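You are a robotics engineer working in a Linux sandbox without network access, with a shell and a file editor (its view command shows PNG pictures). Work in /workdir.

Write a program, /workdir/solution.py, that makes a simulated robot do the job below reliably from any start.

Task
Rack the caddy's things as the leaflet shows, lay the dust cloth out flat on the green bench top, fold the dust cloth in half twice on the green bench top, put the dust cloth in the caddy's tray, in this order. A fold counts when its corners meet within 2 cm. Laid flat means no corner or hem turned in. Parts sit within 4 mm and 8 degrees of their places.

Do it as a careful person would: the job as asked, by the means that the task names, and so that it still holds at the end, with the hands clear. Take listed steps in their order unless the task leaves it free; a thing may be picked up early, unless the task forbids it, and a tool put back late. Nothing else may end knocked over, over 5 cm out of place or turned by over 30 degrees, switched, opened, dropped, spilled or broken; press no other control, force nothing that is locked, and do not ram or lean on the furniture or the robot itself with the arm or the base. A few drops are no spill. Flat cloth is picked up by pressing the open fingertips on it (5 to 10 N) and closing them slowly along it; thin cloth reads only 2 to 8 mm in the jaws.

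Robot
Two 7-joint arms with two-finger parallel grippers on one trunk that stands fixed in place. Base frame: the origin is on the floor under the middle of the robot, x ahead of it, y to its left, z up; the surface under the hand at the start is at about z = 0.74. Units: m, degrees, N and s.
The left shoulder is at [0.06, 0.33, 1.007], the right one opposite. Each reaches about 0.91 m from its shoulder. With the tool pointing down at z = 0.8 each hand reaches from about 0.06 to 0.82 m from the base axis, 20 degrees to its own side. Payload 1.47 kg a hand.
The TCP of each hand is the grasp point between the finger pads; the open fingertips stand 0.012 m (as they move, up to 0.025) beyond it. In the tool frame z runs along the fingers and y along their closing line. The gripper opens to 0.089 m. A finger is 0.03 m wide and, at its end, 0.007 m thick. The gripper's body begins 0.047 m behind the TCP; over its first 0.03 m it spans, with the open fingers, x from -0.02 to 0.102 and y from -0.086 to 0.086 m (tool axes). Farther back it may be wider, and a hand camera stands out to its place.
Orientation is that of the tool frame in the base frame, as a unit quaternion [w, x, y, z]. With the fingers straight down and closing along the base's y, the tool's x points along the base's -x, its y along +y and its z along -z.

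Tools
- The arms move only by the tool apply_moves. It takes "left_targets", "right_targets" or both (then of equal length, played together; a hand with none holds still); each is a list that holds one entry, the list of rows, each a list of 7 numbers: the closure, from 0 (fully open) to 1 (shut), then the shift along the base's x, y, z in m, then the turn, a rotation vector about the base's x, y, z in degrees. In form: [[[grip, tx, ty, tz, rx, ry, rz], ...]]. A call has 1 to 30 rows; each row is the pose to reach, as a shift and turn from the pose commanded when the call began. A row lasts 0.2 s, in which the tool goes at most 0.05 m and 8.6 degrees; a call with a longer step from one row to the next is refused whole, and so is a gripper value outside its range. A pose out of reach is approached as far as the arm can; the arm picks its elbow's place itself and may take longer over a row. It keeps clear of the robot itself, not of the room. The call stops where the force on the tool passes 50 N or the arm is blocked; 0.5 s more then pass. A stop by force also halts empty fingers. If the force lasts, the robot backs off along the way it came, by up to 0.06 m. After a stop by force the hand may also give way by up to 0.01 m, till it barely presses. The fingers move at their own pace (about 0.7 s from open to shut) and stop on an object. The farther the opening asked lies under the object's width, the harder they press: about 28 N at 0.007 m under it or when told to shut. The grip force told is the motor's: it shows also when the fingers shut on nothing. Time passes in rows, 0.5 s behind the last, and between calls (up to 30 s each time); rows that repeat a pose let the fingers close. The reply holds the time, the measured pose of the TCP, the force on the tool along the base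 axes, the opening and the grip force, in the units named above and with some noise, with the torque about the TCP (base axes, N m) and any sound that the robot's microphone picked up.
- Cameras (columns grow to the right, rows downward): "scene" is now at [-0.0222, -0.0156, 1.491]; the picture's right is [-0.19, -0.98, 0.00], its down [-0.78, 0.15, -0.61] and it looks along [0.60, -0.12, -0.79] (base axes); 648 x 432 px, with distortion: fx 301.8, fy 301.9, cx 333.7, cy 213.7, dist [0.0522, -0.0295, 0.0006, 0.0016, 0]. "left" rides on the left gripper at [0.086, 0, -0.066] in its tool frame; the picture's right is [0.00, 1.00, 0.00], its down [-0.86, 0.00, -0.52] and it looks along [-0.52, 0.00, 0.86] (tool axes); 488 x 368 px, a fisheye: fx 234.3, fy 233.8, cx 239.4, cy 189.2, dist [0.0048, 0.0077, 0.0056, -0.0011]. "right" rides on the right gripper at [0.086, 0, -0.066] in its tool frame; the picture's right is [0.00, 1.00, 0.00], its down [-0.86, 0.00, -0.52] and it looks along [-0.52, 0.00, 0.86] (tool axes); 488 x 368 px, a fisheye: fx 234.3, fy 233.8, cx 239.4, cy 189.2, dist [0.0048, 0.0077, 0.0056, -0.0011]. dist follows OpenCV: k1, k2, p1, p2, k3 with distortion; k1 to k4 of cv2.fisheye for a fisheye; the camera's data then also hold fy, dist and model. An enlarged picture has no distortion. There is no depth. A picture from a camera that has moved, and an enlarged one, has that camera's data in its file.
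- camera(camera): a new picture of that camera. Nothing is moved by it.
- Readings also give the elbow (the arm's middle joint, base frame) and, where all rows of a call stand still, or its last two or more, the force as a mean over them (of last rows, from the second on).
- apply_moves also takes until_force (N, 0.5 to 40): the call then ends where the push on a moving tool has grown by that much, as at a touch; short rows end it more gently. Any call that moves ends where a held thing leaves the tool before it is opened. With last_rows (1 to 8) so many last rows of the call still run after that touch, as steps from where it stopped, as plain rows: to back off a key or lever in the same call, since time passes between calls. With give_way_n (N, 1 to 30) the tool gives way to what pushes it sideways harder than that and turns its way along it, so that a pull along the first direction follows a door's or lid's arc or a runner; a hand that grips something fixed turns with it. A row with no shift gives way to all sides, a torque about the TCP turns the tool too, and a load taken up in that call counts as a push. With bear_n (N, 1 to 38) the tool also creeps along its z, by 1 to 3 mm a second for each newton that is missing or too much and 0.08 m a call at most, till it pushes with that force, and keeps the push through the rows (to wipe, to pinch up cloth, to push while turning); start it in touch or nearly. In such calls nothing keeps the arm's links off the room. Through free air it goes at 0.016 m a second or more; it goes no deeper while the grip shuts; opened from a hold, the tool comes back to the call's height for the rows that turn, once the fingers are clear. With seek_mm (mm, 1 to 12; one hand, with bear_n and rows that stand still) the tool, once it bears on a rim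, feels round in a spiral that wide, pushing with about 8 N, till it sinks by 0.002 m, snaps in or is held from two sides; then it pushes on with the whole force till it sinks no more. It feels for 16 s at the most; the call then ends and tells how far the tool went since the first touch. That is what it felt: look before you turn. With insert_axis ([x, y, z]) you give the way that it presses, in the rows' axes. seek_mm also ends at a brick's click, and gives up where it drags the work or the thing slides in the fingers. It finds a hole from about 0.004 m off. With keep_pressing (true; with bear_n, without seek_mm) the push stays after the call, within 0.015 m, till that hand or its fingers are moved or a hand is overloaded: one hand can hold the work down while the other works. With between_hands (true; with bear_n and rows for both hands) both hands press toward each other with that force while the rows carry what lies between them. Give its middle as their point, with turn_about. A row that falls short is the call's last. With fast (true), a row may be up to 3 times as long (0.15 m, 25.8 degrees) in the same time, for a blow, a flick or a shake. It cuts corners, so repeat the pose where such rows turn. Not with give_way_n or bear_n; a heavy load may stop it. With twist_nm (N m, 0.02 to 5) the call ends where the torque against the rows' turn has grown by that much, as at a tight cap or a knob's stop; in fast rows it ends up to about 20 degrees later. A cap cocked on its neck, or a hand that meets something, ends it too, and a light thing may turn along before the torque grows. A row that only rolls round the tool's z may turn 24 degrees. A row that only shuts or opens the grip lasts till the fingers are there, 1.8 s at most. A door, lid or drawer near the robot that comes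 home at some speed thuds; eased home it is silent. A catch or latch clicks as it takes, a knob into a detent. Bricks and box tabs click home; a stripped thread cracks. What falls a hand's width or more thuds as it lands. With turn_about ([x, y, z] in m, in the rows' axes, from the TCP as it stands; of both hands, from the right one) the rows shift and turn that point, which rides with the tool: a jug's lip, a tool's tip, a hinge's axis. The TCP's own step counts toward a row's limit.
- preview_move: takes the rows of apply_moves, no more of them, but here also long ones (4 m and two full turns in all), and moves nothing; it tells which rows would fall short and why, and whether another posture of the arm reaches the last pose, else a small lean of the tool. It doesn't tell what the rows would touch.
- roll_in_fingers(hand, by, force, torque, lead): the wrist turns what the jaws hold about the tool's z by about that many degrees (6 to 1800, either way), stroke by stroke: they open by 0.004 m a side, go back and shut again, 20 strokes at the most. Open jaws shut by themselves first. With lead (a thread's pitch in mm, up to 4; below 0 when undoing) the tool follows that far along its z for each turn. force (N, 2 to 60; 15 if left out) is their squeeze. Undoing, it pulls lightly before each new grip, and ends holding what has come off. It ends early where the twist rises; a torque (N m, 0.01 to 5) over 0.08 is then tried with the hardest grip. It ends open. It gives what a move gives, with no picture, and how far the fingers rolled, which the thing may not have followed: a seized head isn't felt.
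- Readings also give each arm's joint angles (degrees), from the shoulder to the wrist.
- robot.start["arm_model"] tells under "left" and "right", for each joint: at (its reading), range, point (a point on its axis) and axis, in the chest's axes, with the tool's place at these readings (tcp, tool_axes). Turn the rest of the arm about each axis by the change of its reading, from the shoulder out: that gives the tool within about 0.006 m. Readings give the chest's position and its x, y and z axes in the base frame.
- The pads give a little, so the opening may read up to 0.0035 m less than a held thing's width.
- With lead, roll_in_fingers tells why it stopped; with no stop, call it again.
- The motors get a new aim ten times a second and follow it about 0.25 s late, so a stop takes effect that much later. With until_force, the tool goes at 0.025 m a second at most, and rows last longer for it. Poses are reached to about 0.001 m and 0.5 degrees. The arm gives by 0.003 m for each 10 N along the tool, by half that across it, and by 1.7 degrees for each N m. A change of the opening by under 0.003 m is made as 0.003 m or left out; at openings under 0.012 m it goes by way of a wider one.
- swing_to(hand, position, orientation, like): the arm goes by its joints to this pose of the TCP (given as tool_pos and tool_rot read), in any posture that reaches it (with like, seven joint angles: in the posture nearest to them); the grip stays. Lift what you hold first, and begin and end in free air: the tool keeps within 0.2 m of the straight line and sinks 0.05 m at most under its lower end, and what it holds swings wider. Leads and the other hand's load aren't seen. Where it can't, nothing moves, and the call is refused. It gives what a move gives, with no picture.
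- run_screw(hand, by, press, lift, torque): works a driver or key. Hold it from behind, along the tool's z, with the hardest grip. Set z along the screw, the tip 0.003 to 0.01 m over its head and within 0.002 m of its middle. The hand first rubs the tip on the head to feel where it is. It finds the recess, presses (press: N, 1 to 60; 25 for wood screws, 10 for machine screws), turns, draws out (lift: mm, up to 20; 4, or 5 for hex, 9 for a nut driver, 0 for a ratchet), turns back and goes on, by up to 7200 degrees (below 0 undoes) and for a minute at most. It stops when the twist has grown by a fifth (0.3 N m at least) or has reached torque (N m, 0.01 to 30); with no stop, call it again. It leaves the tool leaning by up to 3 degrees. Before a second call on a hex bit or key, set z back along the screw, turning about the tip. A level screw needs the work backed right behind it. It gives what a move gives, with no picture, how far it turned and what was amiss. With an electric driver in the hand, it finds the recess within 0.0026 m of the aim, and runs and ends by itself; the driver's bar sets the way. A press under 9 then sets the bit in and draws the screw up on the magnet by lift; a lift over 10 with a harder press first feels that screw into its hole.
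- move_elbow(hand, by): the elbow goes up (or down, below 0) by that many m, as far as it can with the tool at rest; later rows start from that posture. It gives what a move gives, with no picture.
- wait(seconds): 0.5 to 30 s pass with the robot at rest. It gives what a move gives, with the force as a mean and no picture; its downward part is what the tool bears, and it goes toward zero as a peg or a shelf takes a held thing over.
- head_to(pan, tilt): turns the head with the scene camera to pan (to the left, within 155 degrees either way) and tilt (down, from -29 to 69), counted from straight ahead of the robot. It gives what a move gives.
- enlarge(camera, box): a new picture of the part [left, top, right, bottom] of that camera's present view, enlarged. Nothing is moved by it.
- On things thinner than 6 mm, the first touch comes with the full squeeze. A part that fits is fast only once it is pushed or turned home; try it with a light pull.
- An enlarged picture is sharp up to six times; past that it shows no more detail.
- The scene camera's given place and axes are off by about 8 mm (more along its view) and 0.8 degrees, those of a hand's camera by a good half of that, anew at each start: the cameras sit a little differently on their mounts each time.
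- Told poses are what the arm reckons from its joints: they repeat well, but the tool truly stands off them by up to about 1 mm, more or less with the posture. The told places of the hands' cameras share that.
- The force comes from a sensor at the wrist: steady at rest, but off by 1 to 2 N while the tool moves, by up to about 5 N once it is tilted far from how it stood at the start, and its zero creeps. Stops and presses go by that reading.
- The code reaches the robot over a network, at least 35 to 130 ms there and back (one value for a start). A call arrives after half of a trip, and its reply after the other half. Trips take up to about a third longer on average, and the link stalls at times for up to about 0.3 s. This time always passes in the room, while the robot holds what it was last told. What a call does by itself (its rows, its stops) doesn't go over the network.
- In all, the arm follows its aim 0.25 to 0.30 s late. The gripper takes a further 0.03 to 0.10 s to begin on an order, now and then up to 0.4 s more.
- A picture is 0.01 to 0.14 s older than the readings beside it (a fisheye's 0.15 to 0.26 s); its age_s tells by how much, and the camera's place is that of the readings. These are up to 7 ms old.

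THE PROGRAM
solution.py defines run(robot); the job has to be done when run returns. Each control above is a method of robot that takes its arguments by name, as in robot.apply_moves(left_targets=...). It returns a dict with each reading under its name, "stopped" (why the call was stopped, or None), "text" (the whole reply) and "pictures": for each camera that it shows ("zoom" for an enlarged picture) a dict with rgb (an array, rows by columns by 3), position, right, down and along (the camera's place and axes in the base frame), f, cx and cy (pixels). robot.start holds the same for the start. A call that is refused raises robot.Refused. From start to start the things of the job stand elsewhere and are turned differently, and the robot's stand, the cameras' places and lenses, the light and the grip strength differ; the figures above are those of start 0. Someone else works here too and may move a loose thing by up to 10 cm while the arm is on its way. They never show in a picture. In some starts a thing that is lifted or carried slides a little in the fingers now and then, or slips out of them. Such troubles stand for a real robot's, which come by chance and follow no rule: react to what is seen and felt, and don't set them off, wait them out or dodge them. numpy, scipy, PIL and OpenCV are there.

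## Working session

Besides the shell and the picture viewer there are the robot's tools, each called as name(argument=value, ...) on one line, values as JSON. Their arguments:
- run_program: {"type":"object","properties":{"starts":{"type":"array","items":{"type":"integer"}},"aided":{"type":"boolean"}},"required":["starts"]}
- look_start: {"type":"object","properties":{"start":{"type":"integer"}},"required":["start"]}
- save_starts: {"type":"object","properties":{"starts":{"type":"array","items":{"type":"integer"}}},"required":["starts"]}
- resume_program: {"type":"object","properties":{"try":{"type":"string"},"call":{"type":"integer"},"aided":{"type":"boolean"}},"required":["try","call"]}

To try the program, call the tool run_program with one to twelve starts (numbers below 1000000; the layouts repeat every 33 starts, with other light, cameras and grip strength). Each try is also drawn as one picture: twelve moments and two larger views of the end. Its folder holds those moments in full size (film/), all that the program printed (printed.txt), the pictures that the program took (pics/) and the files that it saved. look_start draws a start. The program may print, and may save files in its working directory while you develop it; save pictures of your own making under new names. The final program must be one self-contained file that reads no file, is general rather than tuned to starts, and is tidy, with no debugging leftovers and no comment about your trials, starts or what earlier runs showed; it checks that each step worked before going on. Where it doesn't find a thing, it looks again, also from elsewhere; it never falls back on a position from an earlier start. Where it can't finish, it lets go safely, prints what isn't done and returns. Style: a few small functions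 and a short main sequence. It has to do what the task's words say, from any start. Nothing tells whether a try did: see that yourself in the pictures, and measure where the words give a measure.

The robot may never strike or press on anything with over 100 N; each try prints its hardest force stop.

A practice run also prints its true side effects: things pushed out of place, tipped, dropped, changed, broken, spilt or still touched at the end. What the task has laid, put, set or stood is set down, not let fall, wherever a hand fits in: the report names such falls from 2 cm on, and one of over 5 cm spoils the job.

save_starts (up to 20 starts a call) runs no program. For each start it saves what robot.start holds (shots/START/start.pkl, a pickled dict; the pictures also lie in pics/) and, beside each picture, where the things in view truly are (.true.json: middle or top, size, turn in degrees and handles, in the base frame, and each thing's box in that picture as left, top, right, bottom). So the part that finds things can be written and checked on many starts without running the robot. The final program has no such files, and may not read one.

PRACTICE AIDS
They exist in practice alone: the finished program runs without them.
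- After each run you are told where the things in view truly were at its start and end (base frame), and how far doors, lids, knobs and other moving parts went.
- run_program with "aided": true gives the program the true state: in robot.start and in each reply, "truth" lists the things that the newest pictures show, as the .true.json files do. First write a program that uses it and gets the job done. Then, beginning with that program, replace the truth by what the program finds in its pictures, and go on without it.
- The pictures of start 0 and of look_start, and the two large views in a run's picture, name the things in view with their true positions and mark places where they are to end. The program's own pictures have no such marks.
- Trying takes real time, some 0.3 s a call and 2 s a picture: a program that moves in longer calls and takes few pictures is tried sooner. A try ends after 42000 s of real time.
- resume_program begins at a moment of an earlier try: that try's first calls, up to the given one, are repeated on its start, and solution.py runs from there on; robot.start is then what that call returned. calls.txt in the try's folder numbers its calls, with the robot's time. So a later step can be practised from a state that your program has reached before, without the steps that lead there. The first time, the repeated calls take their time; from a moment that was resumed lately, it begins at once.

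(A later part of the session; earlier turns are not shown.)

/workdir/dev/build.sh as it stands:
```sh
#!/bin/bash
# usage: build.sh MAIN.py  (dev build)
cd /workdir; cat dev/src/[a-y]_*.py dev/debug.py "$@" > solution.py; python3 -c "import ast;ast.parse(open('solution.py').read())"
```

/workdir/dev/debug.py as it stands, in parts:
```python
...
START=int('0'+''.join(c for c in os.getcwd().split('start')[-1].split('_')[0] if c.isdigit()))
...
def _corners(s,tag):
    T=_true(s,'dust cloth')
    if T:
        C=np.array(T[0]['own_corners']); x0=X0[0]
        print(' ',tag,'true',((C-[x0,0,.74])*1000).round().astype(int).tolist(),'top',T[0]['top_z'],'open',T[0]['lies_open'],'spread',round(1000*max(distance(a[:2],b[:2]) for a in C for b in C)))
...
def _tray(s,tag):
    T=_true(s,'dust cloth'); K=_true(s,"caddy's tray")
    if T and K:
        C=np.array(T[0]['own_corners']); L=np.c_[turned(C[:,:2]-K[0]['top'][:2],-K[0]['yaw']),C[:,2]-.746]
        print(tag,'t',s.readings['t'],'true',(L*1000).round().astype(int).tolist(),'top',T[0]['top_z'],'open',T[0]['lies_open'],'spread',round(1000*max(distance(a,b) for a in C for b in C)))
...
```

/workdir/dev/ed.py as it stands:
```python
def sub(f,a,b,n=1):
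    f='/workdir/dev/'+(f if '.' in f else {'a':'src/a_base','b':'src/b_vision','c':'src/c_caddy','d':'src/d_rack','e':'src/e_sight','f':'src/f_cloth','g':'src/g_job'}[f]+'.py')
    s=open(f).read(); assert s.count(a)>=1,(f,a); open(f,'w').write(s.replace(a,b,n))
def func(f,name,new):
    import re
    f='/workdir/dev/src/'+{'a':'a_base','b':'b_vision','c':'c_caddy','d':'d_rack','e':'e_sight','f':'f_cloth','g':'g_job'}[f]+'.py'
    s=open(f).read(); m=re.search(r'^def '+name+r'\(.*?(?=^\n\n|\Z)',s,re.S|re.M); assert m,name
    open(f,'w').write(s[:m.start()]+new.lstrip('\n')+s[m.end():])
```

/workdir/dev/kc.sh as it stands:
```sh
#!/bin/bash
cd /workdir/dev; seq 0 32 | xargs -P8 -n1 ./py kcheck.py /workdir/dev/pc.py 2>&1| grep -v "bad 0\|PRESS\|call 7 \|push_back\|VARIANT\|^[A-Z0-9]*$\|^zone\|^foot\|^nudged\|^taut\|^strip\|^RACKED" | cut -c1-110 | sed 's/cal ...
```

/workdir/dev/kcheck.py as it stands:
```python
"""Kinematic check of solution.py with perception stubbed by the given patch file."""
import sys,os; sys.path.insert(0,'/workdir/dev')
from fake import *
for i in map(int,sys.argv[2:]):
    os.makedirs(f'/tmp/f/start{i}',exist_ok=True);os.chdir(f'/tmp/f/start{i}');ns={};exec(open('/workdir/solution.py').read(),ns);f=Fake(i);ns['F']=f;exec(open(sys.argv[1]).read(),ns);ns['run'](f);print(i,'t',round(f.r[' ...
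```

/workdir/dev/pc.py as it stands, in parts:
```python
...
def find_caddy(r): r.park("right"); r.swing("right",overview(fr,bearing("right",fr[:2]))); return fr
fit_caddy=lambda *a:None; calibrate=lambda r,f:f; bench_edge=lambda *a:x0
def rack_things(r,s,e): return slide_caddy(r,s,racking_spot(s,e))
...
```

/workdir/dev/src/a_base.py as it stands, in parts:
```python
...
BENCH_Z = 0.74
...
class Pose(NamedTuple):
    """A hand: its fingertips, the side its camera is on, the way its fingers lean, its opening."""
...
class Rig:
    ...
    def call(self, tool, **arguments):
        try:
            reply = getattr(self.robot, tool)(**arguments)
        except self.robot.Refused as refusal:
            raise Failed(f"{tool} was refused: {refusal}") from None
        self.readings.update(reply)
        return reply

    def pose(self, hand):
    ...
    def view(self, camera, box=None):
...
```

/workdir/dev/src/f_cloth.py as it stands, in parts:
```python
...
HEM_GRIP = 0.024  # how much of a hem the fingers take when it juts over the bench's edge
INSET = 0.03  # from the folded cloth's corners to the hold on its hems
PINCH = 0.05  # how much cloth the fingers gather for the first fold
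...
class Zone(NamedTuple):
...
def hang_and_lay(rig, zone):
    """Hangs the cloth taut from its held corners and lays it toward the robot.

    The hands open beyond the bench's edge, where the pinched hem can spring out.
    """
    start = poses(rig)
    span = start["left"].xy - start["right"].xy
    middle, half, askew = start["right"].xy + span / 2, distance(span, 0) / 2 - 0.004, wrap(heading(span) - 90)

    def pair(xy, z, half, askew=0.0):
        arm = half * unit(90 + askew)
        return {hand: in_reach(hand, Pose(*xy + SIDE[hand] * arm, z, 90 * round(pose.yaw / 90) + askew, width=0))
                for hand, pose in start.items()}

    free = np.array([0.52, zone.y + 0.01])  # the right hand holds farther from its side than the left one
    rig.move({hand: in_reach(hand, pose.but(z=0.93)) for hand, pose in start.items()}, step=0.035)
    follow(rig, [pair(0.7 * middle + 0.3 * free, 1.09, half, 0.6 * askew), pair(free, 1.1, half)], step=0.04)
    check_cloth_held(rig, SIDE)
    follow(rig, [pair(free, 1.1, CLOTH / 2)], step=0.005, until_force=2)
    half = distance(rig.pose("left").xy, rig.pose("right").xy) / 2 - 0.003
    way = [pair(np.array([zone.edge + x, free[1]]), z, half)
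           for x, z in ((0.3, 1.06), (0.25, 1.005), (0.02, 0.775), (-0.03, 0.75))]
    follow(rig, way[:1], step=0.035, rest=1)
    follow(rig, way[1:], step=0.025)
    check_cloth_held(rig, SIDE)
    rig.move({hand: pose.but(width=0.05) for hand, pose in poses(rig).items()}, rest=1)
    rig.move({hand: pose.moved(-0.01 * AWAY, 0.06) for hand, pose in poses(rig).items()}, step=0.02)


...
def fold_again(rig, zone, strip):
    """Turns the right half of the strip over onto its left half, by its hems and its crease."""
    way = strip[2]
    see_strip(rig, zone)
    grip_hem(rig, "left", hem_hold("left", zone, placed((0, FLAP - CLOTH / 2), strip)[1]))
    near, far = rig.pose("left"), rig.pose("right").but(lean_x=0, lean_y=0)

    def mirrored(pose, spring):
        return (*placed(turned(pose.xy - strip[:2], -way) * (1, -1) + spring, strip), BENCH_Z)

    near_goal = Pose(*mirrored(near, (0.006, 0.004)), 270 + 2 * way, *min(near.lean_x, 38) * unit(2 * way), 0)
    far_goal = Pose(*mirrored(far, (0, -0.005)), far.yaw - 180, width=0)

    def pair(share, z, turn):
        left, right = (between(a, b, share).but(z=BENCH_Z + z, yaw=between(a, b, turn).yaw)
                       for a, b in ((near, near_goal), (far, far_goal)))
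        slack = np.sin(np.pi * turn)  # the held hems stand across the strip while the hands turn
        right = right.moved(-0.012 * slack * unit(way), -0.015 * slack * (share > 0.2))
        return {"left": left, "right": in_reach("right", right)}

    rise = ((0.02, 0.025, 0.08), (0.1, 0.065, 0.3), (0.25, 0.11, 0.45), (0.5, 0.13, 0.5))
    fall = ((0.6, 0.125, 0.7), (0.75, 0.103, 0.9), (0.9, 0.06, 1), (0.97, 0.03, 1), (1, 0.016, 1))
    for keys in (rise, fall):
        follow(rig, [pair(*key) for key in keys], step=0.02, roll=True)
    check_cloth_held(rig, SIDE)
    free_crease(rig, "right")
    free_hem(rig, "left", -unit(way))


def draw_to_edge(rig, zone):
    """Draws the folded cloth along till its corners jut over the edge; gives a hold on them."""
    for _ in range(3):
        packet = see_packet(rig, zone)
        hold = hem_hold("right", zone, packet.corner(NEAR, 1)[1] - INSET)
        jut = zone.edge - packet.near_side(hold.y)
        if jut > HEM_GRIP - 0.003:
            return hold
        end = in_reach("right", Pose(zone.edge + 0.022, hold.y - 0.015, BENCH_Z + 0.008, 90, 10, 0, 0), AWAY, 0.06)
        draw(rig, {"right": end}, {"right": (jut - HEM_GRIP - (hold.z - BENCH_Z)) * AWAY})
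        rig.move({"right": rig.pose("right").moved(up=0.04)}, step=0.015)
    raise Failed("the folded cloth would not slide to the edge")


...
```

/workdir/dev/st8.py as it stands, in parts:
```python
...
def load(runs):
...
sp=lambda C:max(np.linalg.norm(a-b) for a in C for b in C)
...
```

View /tmp/a.png

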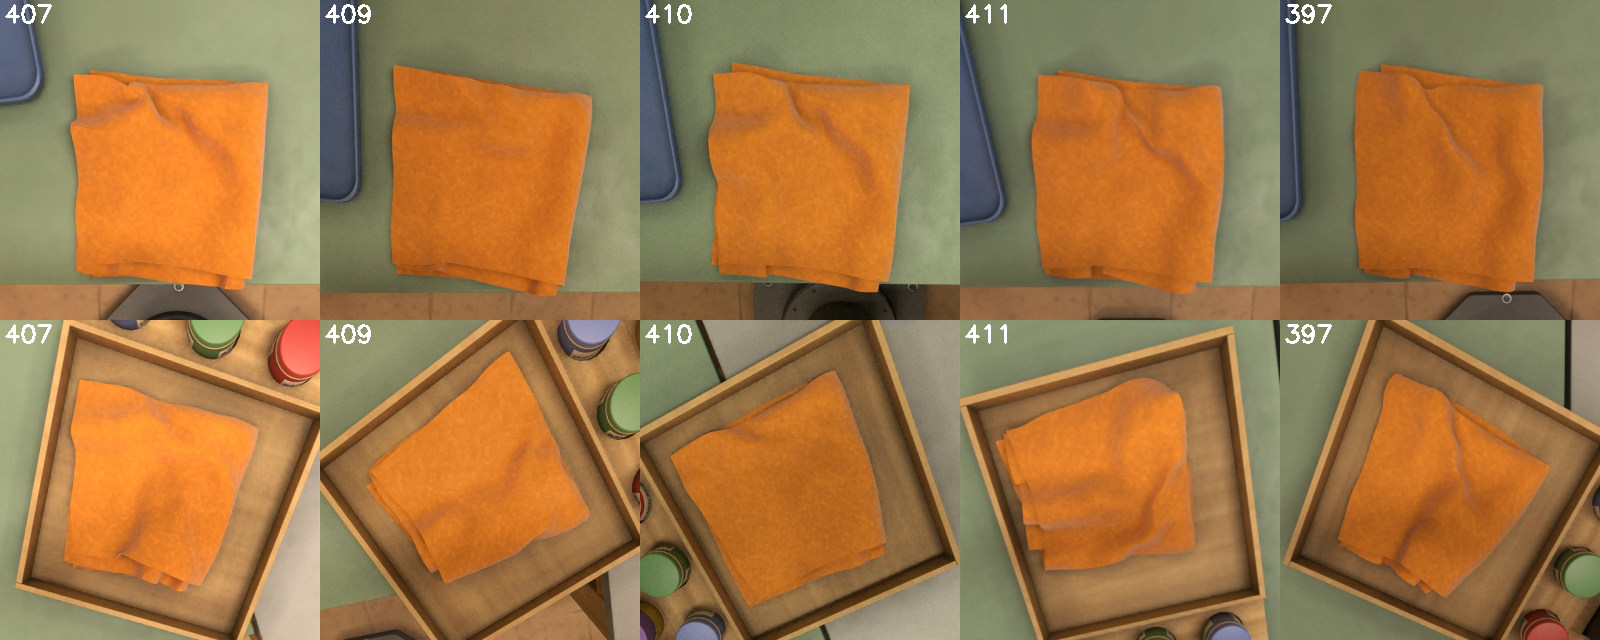

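```bash
cd /workdir; cat > dev/l.py <<'EOF'
from st8 import *
R=[r for r in load(['032','033','034','035']) if 'H' in r and r['s']!='032/212']
spring={'032':2,'033':2,'034':5,'035':4}
def S(r,k,d,e,x):
    C=r[k].copy(); C[1,1]+=d; C[2,1]-=d; C[2:,1]+=e-spring[r['s'][:3]]; C[2:,0]+=x; return sp(C)
out=[]
for d in range(0,9,1):
  for e in range(-4,6,1):
    for x in (0,-2,-4):
        a=np.array([[S(r,k,d,e,x) for r in R] for k in 'FI']); m=a.max(0)
        out.append((np.mean(1/(1+np.exp((20-m)/1.5))).round(3),d,e,x,a.mean(1).round(1).tolist(),np.sort(m)[-5:].round().tolist()))
out.sort()
for o in out[:10]+[o for o in out if o[1:4] in((0,4,0),(0,2,0))]: print(o)
for run in spring:
    A=np.array([np.r_[(r['F'][1]-r['S'][1])[1],(r['F'][3]-r['F'][0])[1]-spring[run],(r['I'][3]-r['I'][0])[1]-spring[run]] for r in R if r['s'][:3]==run]); print(run,A.mean(0).round(1),A.std(0).round(1))
EOF
dev/py l.py
```

```text
(np.float64(0.167), 3, 5, 0, [14.6, 14.7], [20.0, 22.0, 23.0, 24.0, 25.0])
(np.float64(0.168), 2, 5, -2, [14.5, 14.6], [20.0, 21.0, 21.0, 22.0, 25.0])
(np.float64(0.17), 3, 5, -2, [15.0, 14.3], [20.0, 21.0, 21.0, 22.0, 26.0])
(np.float64(0.171), 2, 4, 0, [14.6, 14.8], [20.0, 22.0, 23.0, 23.0, 25.0])
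(np.float64(0.172), 2, 4, -2, [14.9, 14.3], [20.0, 21.0, 21.0, 21.0, 26.0])
(np.float64(0.174), 1, 4, -2, [14.5, 14.7], [21.0, 21.0, 21.0, 21.0, 25.0])
(np.float64(0.175), 2, 5, 0, [14.3, 15.1], [20.0, 22.0, 23.0, 24.0, 25.0])
(np.float64(0.177), 1, 3, -2, [14.9, 14.4], [20.0, 21.0, 21.0, 21.0, 26.0])
(np.float64(0.177), 1, 3, 0, [14.6, 14.9], [20.0, 22.0, 22.0, 23.0, 25.0])
(np.float64(0.18), 3, 4, 0, [15.1, 14.5], [21.0, 21.0, 23.0, 23.0, 26.0])
(np.float64(0.186), 0, 2, 0, [14.7, 15.1], [21.0, 22.0, 22.0, 22.0, 25.0])
(np.float64(0.204), 0, 4, 0, [14.1, 15.8], [23.0, 23.0, 23.0, 23.0, 24.0])
032 [ 1.6 -6.8 -0.7] [2.3 2.5 4.6]
033 [ 3.6 -8.9 -6.1] [2.7 4.9 6.9]
034 [ 4.2 -8.8 -4.8] [2.7 3.8 6.1]
035 [ 0.5 -5.7 -1.4] [3.2 3.9 4.5]
```

```bash
cd /workdir; cat > dev/l.py <<'EOF'
import cv2,numpy as np,glob,json
rows=[]
for s in (410,397,404,409,407,415):
    P=[p for p in sorted(glob.glob(f'/workdir/runs/035_start{s}/pics/*_zoom.png')) if json.load(open(p[:-3]+'json'))['f']>550 and cv2.imread(p).shape[1]<600]
    im=cv2.imread(P[-2]); h,w=im.shape[:2]; print(im.shape)
    c=im[int(.68*h):int(.98*h),int(.15*w):int(.9*w)]
    g=c.astype(np.float32)[...,2]*.5+c[...,1]*.5; g=np.clip((g-110)*2.6,0,255).astype(np.uint8)
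    rows.append(cv2.putText(cv2.resize(g,(750,300),interpolation=cv2.INTER_CUBIC),str(s),(4,22),0,.8,255,2))
cv2.imwrite('/tmp/a.png',np.vstack([np.hstack(rows[k:k+2]) for k in (0,2,4)]))
EOF
dev/py l.py | head -1
```

```text
(488, 488, 3)
```

View /tmp/a.png

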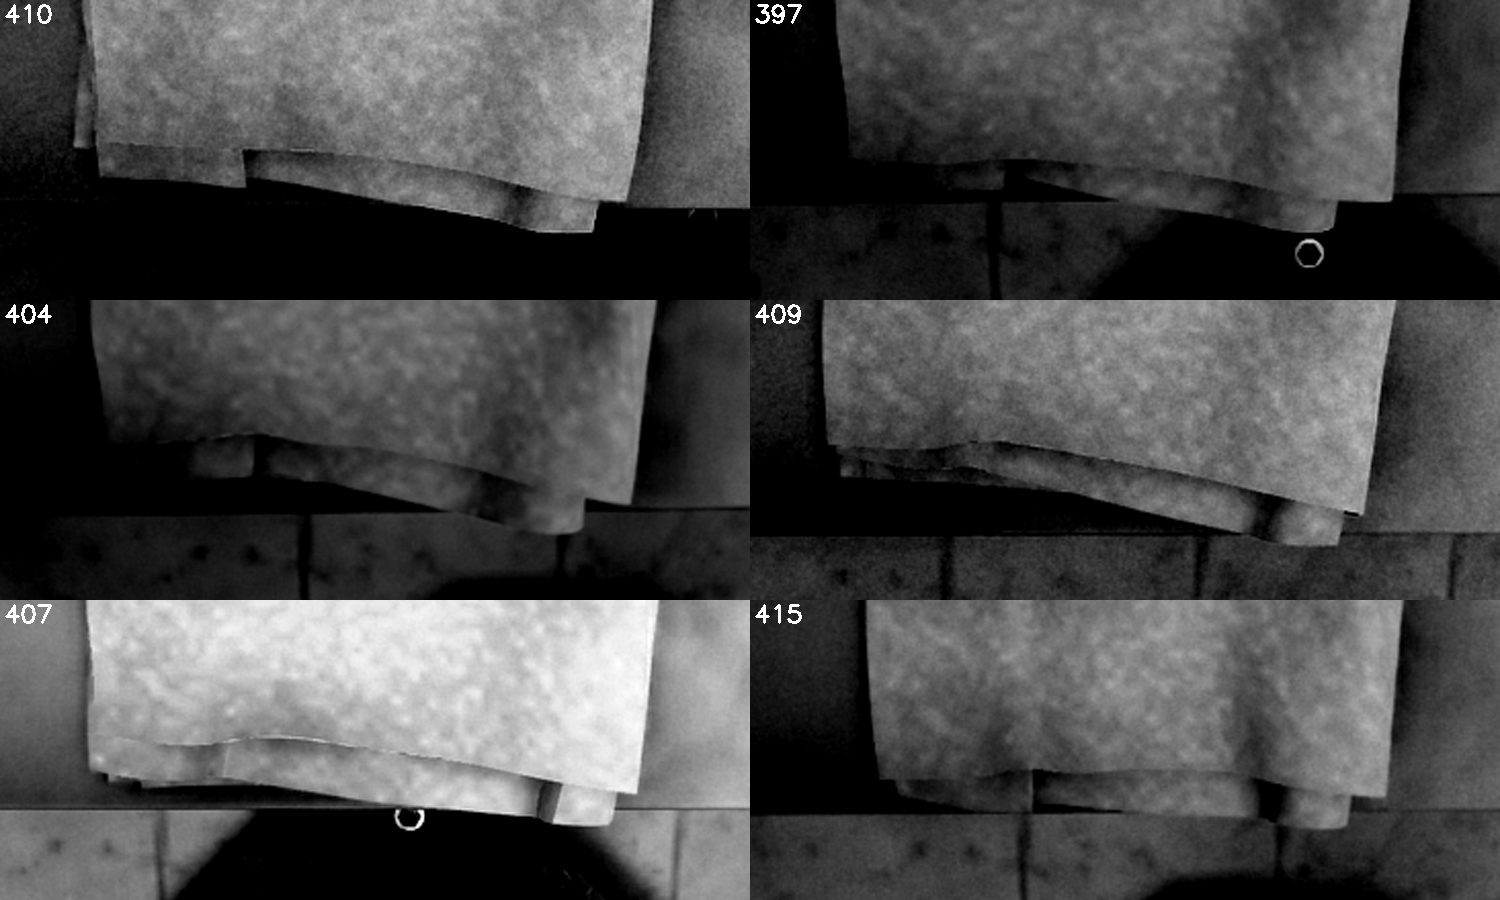

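```bash
cd /workdir; cat > dev/l.py <<'EOF'
import sys,glob,re,json,numpy as np
g=lambda l:np.array(json.loads(re.search(r'true (\[\[.*?\]\])',l)[1]),float)
f=lambda v:'%d,%d'%tuple(np.round(v[:2]))
for d in sorted(glob.glob('/workdir/runs/034_start*'),key=lambda d:open(d+'/log.txt').readline()):
    L=open(d+'/log.txt').read().split('\n'); K={l.split()[1]:g(l) for l in L if l.strip().startswith('K ')}
    S=K['strip']
    print(d[-3:],L[0][-1],'c1:',*[f(K[k][1]-S[1]) for k in ('s0.25','s0.5','s0.75','s0.9','s1','free')],'| c2-c1(S):',*[f(K[k][2]-S[1]) for k in ('s1','free')],'| c3-c2 y:',*[int((K[k][3]-K[k][2])[1]) for k in ('strip','grip','s0.5','s1','free','pushed','grip2','lifted')],'| c2-c1 y',*[int((K[k][2]-K[k][1])[1]) for k in ('free','pushed','grip2','lifted')])
from st8 import *
R=[r for r in load(['032','033','034','035']) if 'H' in r and r['s']!='032/212']
for n,(i,j) in dict(c21=(2,1),c30=(3,0),c32=(3,2),c01=(0,1)).items():
    A=np.array([[(r[k][i]-r[k][j])[1] for k in 'FPI'] for r in R]); print(n,'F',A[:,0].mean().round(1),A[:,0].std().round(1),'dP',np.diff(A).mean(0).round(1),np.diff(A).std(0).round(1),'corr',np.corrcoef(A[:,0],A[:,2]-A[:,0])[0,1].round(2))
EOF
dev/py l.py
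```

```text
269 B c1: 0,0 0,0 0,0 0,0 -3,-1 -4,-1 | c2-c1(S): 16,4 0,9 | c3-c2 y: 6 6 -1 0 0 -7 -10 -10 | c2-c1 y 10 20 24 24
280 B c1: 0,0 0,0 0,0 0,0 2,5 -2,5 | c2-c1(S): 13,1 -6,5 | c3-c2 y: 5 5 -1 0 5 7 4 3 | c2-c1 y 0 0 6 6
291 B c1: 0,0 0,0 0,0 0,0 3,10 -1,11 | c2-c1(S): 15,3 -4,6 | c3-c2 y: 3 2 -1 3 5 6 4 4 | c2-c1 y -5 -4 0 0
264 B c1: 0,0 0,0 0,0 0,0 1,2 -2,2 | c2-c1(S): 12,-1 -4,11 | c3-c2 y: 6 6 -1 0 -5 -6 -7 -7 | c2-c1 y 9 9 11 12
285 B c1: 0,0 0,0 0,0 0,0 1,5 0,5 | c2-c1(S): 18,7 4,9 | c3-c2 y: 1 1 -2 3 7 7 5 5 | c2-c1 y 4 5 11 11
273 B c1: 0,-1 0,-1 0,-1 0,-1 2,6 0,6 | c2-c1(S): 14,2 -3,7 | c3-c2 y: 4 3 -2 1 5 5 4 5 | c2-c1 y 1 2 6 5
267 H c1: 1,1 1,1 1,2 1,2 1,5 -1,5 | c2-c1(S): 16,2 -2,9 | c3-c2 y: 4 5 -1 0 0 -4 -4 -4 | c2-c1 y 4 3 5 5
282 H c1: 0,0 0,0 1,2 1,2 1,3 -3,3 | c2-c1(S): 10,-3 -9,4 | c3-c2 y: 4 3 -1 2 4 10 10 11 | c2-c1 y 1 1 3 2
271 H c1: 0,0 0,0 0,0 0,0 1,5 0,5 | c2-c1(S): 17,6 0,9 | c3-c2 y: 1 1 -1 4 6 7 6 5 | c2-c1 y 4 4 9 9
276 H c1: 0,0 0,0 1,3 1,3 1,3 -3,3 | c2-c1(S): 11,-6 -8,1 | c3-c2 y: 4 3 -2 3 0 -1 -3 -3 | c2-c1 y -2 0 5 5
289 H c1: 0,0 0,-1 0,-1 0,-1 1,3 -2,3 | c2-c1(S): 13,-1 -6,2 | c3-c2 y: 0 2 -2 3 7 9 7 7 | c2-c1 y -1 1 5 5
294 H c1: 0,-1 0,-1 0,-1 0,-1 1,2 -2,3 | c2-c1(S): 13,1 -5,6 | c3-c2 y: 3 3 -2 2 7 9 8 8 | c2-c1 y 3 3 9 9
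c21 F 1.3 5.1 dP [1.7 4. ] [2.4 2.7] corr 0.1
c30 F -4.3 4.3 dP [1.8 2.4] [1.6 3.2] corr 0.12
c32 F 3.9 3.1 dP [ 0.3 -1.6] [2.2 1.9] corr 0.35
c01 F 9.4 1.4 dP [ 0.1 -0. ] [0.5 1.8] corr 0.32
```

```bash
cd /workdir; cat > dev/l.py <<'EOF'
import sys,glob,re,json,numpy as np
g=lambda l:np.array(json.loads(re.search(r'true (\[\[.*?\]\])',l)[1]),float)
spring={'032':2,'033':2,'034':5,'035':4}; rows=[]
for run in spring:
  for d in sorted(glob.glob(f'/workdir/runs/{run}_start*')):
    L=open(d+'/log.txt').read().split('\n')
    z=[l for l in L if l.startswith('zone')][0].split(); y=float(z[2])*1000; ex=(float(z[1])-float(z[4]))*1000
    last=lambda tag:g([l for l in L[:L.index(tag)] if ' true [[' in l][-1])-[ex,y,0]
    b=[k for k,l in enumerate(L) if l.startswith('strip')][0]; S=g([l for l in L[b:] if ' true [[' in l][0])-[ex,y,0]
    h=[l for l in L if l.startswith('hem')][0]; lean=float(re.search(r'\] \[[-\d.]+, ([-\d.]+)',h)[1]); w=float(re.search(r' w([\d.]+)',h)[1])*1000
    F=last('FOLD2'); A=last('FLAT')
    rows.append([int(d.split('start')[1]),spring[run],lean,w,ex,*S[1,:2],*S[2,:2],(F[1]-S[1])[1],F[2,1],F[3,1],(F[2]-F[1])[1],(F[3]-F[0])[1],(S[3]-S[2])[1]])
R=np.array(rows); N='start spring lean w ex S1x S1y S2x S2y drag F2y F3y c21 c30 S32'.split()
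np.set_printoptions(suppress=True,precision=2,linewidth=200)
print(dict(zip(N,R.std(0).round(1).tolist())))
C=np.corrcoef(R.T)
for t in ('drag','F2y','F3y','c21','c30'):
    k=N.index(t); print(t,{n:round(float(C[k,j]),2) for j,n in enumerate(N) if j and abs(C[k,j])>.25 and j!=k})
    X=np.c_[np.ones(len(R)),R[:,1:9]-R[:,1:9].mean(0)]; b=np.linalg.lstsq(X,R[:,k],rcond=None)[0]; print('    fit',dict(zip(['1']+N[1:9],b.round(2).tolist())),'res',(R[:,k]-X@b).std().round(1))
EOF
dev/py l.py
```

```text
{'start': 78.9, 'spring': 1.3, 'lean': 7.4, 'w': 0.2, 'ex': 1.2, 'S1x': 1.6, 'S1y': 1.8, 'S2x': 1.9, 'S2y': 2.1, 'drag': 3.1, 'F2y': 3.6, 'F3y': 2.9, 'c21': 5.1, 'c30': 4.4, 'S32': 1.7}
drag {'lean': 0.39, 'c21': -0.65, 'c30': -0.55}
    fit {'1': 2.44, 'spring': -0.18, 'lean': 0.22, 'w': -1.96, 'ex': -0.61, 'S1x': 0.4, 'S1y': -0.79, 'S2x': -0.02, 'S2y': 0.5} res 2.6
F2y {'spring': 0.6, 'ex': -0.28, 'F3y': 0.57, 'c21': 0.72, 'c30': 0.35, 'S32': 0.39}
    fit {'1': 185.28, 'spring': 1.46, 'lean': 0.0, 'w': 2.7, 'ex': -0.51, 'S1x': -0.54, 'S1y': 0.74, 'S2x': -0.31, 'S2y': -0.6} res 2.4
F3y {'spring': 0.68, 'lean': 0.48, 'S1y': -0.28, 'S2y': -0.29, 'F2y': 0.57, 'c21': 0.36, 'c30': 0.58}
    fit {'1': 189.13, 'spring': 1.33, 'lean': 0.12, 'w': 1.18, 'ex': -0.21, 'S1x': -0.12, 'S1y': -0.42, 'S2x': 0.06, 'S2y': 0.03} res 1.7
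c21 {'spring': 0.36, 'S1x': -0.4, 'S1y': -0.25, 'S2y': -0.46, 'drag': -0.65, 'F2y': 0.72, 'F3y': 0.36, 'c30': 0.74, 'S32': 0.34}
    fit {'1': 1.17, 'spring': 1.63, 'lean': -0.22, 'w': 4.66, 'ex': 0.1, 'S1x': -0.95, 'S1y': 0.53, 'S2x': -0.29, 'S2y': -1.1} res 3.7
c30 {'spring': 0.33, 'S1x': -0.42, 'S1y': -0.44, 'S2x': 0.26, 'S2y': -0.55, 'drag': -0.55, 'F2y': 0.35, 'F3y': 0.58, 'c21': 0.74}
    fit {'1': -4.4, 'spring': 1.35, 'lean': -0.08, 'w': 3.25, 'ex': 0.52, 'S1x': -0.5, 'S1y': 0.01, 'S2x': 0.29, 'S2y': -0.76} res 3.2
```

```bash
cd /workdir/dev; cat > l.py <<'EOF'
from ed import *
sub('f','zone.y + 0.01])  # the right','zone.y + 0.013])  # the right')
sub('f','rig.pose("right").xy) / 2 - 0.003\n','rig.pose("right").xy) / 2 - 0.0015\n')
sub('f','mirrored(near, (0.006, 0.004))','mirrored(near, (0.004, 0.0035))')
sub('f','INSET = 0.03 ','INSET = 0.02 ')
sub('f','Pose(zone.edge + 0.022, hold.y - 0.015, BENCH_Z','Pose(zone.edge + 0.022, hold.y - DRAW_AT, BENCH_Z')
EOF
python3 l.py; cat > m_036.py <<'EOF'

STARTS=[429+k for k in (0,5,11,12,13,14,15,20,22,26,29,32)]
K=STARTS.index(START) if START in STARTS else 0
DRAW_AT=(0,0.055)[K%2]; VARIANT='PQ'[K%2]
def look(rig,tag):
    rig.call('enlarge',camera='scene',box=[100,100,548,400]); _corners(rig,'K '+tag)
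_fo=follow
def follow(rig,pairs,**k):
    if sys._getframe(1).f_code.co_name!='fold_again': return _fo(rig,pairs,**k)
    if len(pairs)==4: _fo(rig,pairs,**k); look(rig,'s0.5')
    else: _fo(rig,pairs[:3],**k); look(rig,'s0.9'); _fo(rig,pairs[3:],**k); look(rig,'s1')
_gh=grip_hem
def grip_hem(rig,hand,hold):
    _corners(rig,'K pushed' if hand=='right' else 'K strip')
    _gh(rig,hand,hold); look(rig,'grip2' if hand=='right' else 'grip')
_fh=free_hem
def free_hem(rig,*a): look(rig,'crease'); _fh(rig,*a); look(rig,'free')
_cc=check_cloth_held
def check_cloth_held(rig,hands):
    who=sys._getframe(1).f_code.co_name
    if who=='lay_packet': rig.view('right'); _tray(rig,'K laid')
    if who=='lift_packet': look(rig,'lifted')
    _cc(rig,hands)
EOF
cd ..; dev/build.sh dev/m_036.py; sed -i 's/^fit_caddy=lambda/DRAW_AT=0; fit_caddy=lambda/' dev/pc.py; dev/build.sh /dev/null; timeout 550 dev/kc.sh; dev/build.sh dev/m_036.py
```

```text
      4 -
      2 UNREACHABLE  right [0.818 0.1   0.752] 0.01 [ 48. 109. -95.  27.  -2.  20.  19.]
      1 UNREACHABLE  right [0.818 0.1   0.752] 0.01 [ 48. 108. -94.  27.  -4.  20.  20.]
      1 UNREACHABLE  left [0.269 0.115 0.791] 0.009 [  1. -25.  59. 179. -13.  -6. -30.]
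      1 ARMS CLOSE  0.13 ['grip_hem', 'swing', 'swing_to']
      1 ARMS CLOSE  0.129 ['grip_hem', 'swing', 'swing_to']
      1 ARMS CLOSE  0.122 ['grip_hem', 'swing', 'swing_to']
      1 ARMS CLOSE  0.122 ['fold_twice', 'fold_again', 'grip_hem']
      1    in free_hem fold_again 8
```

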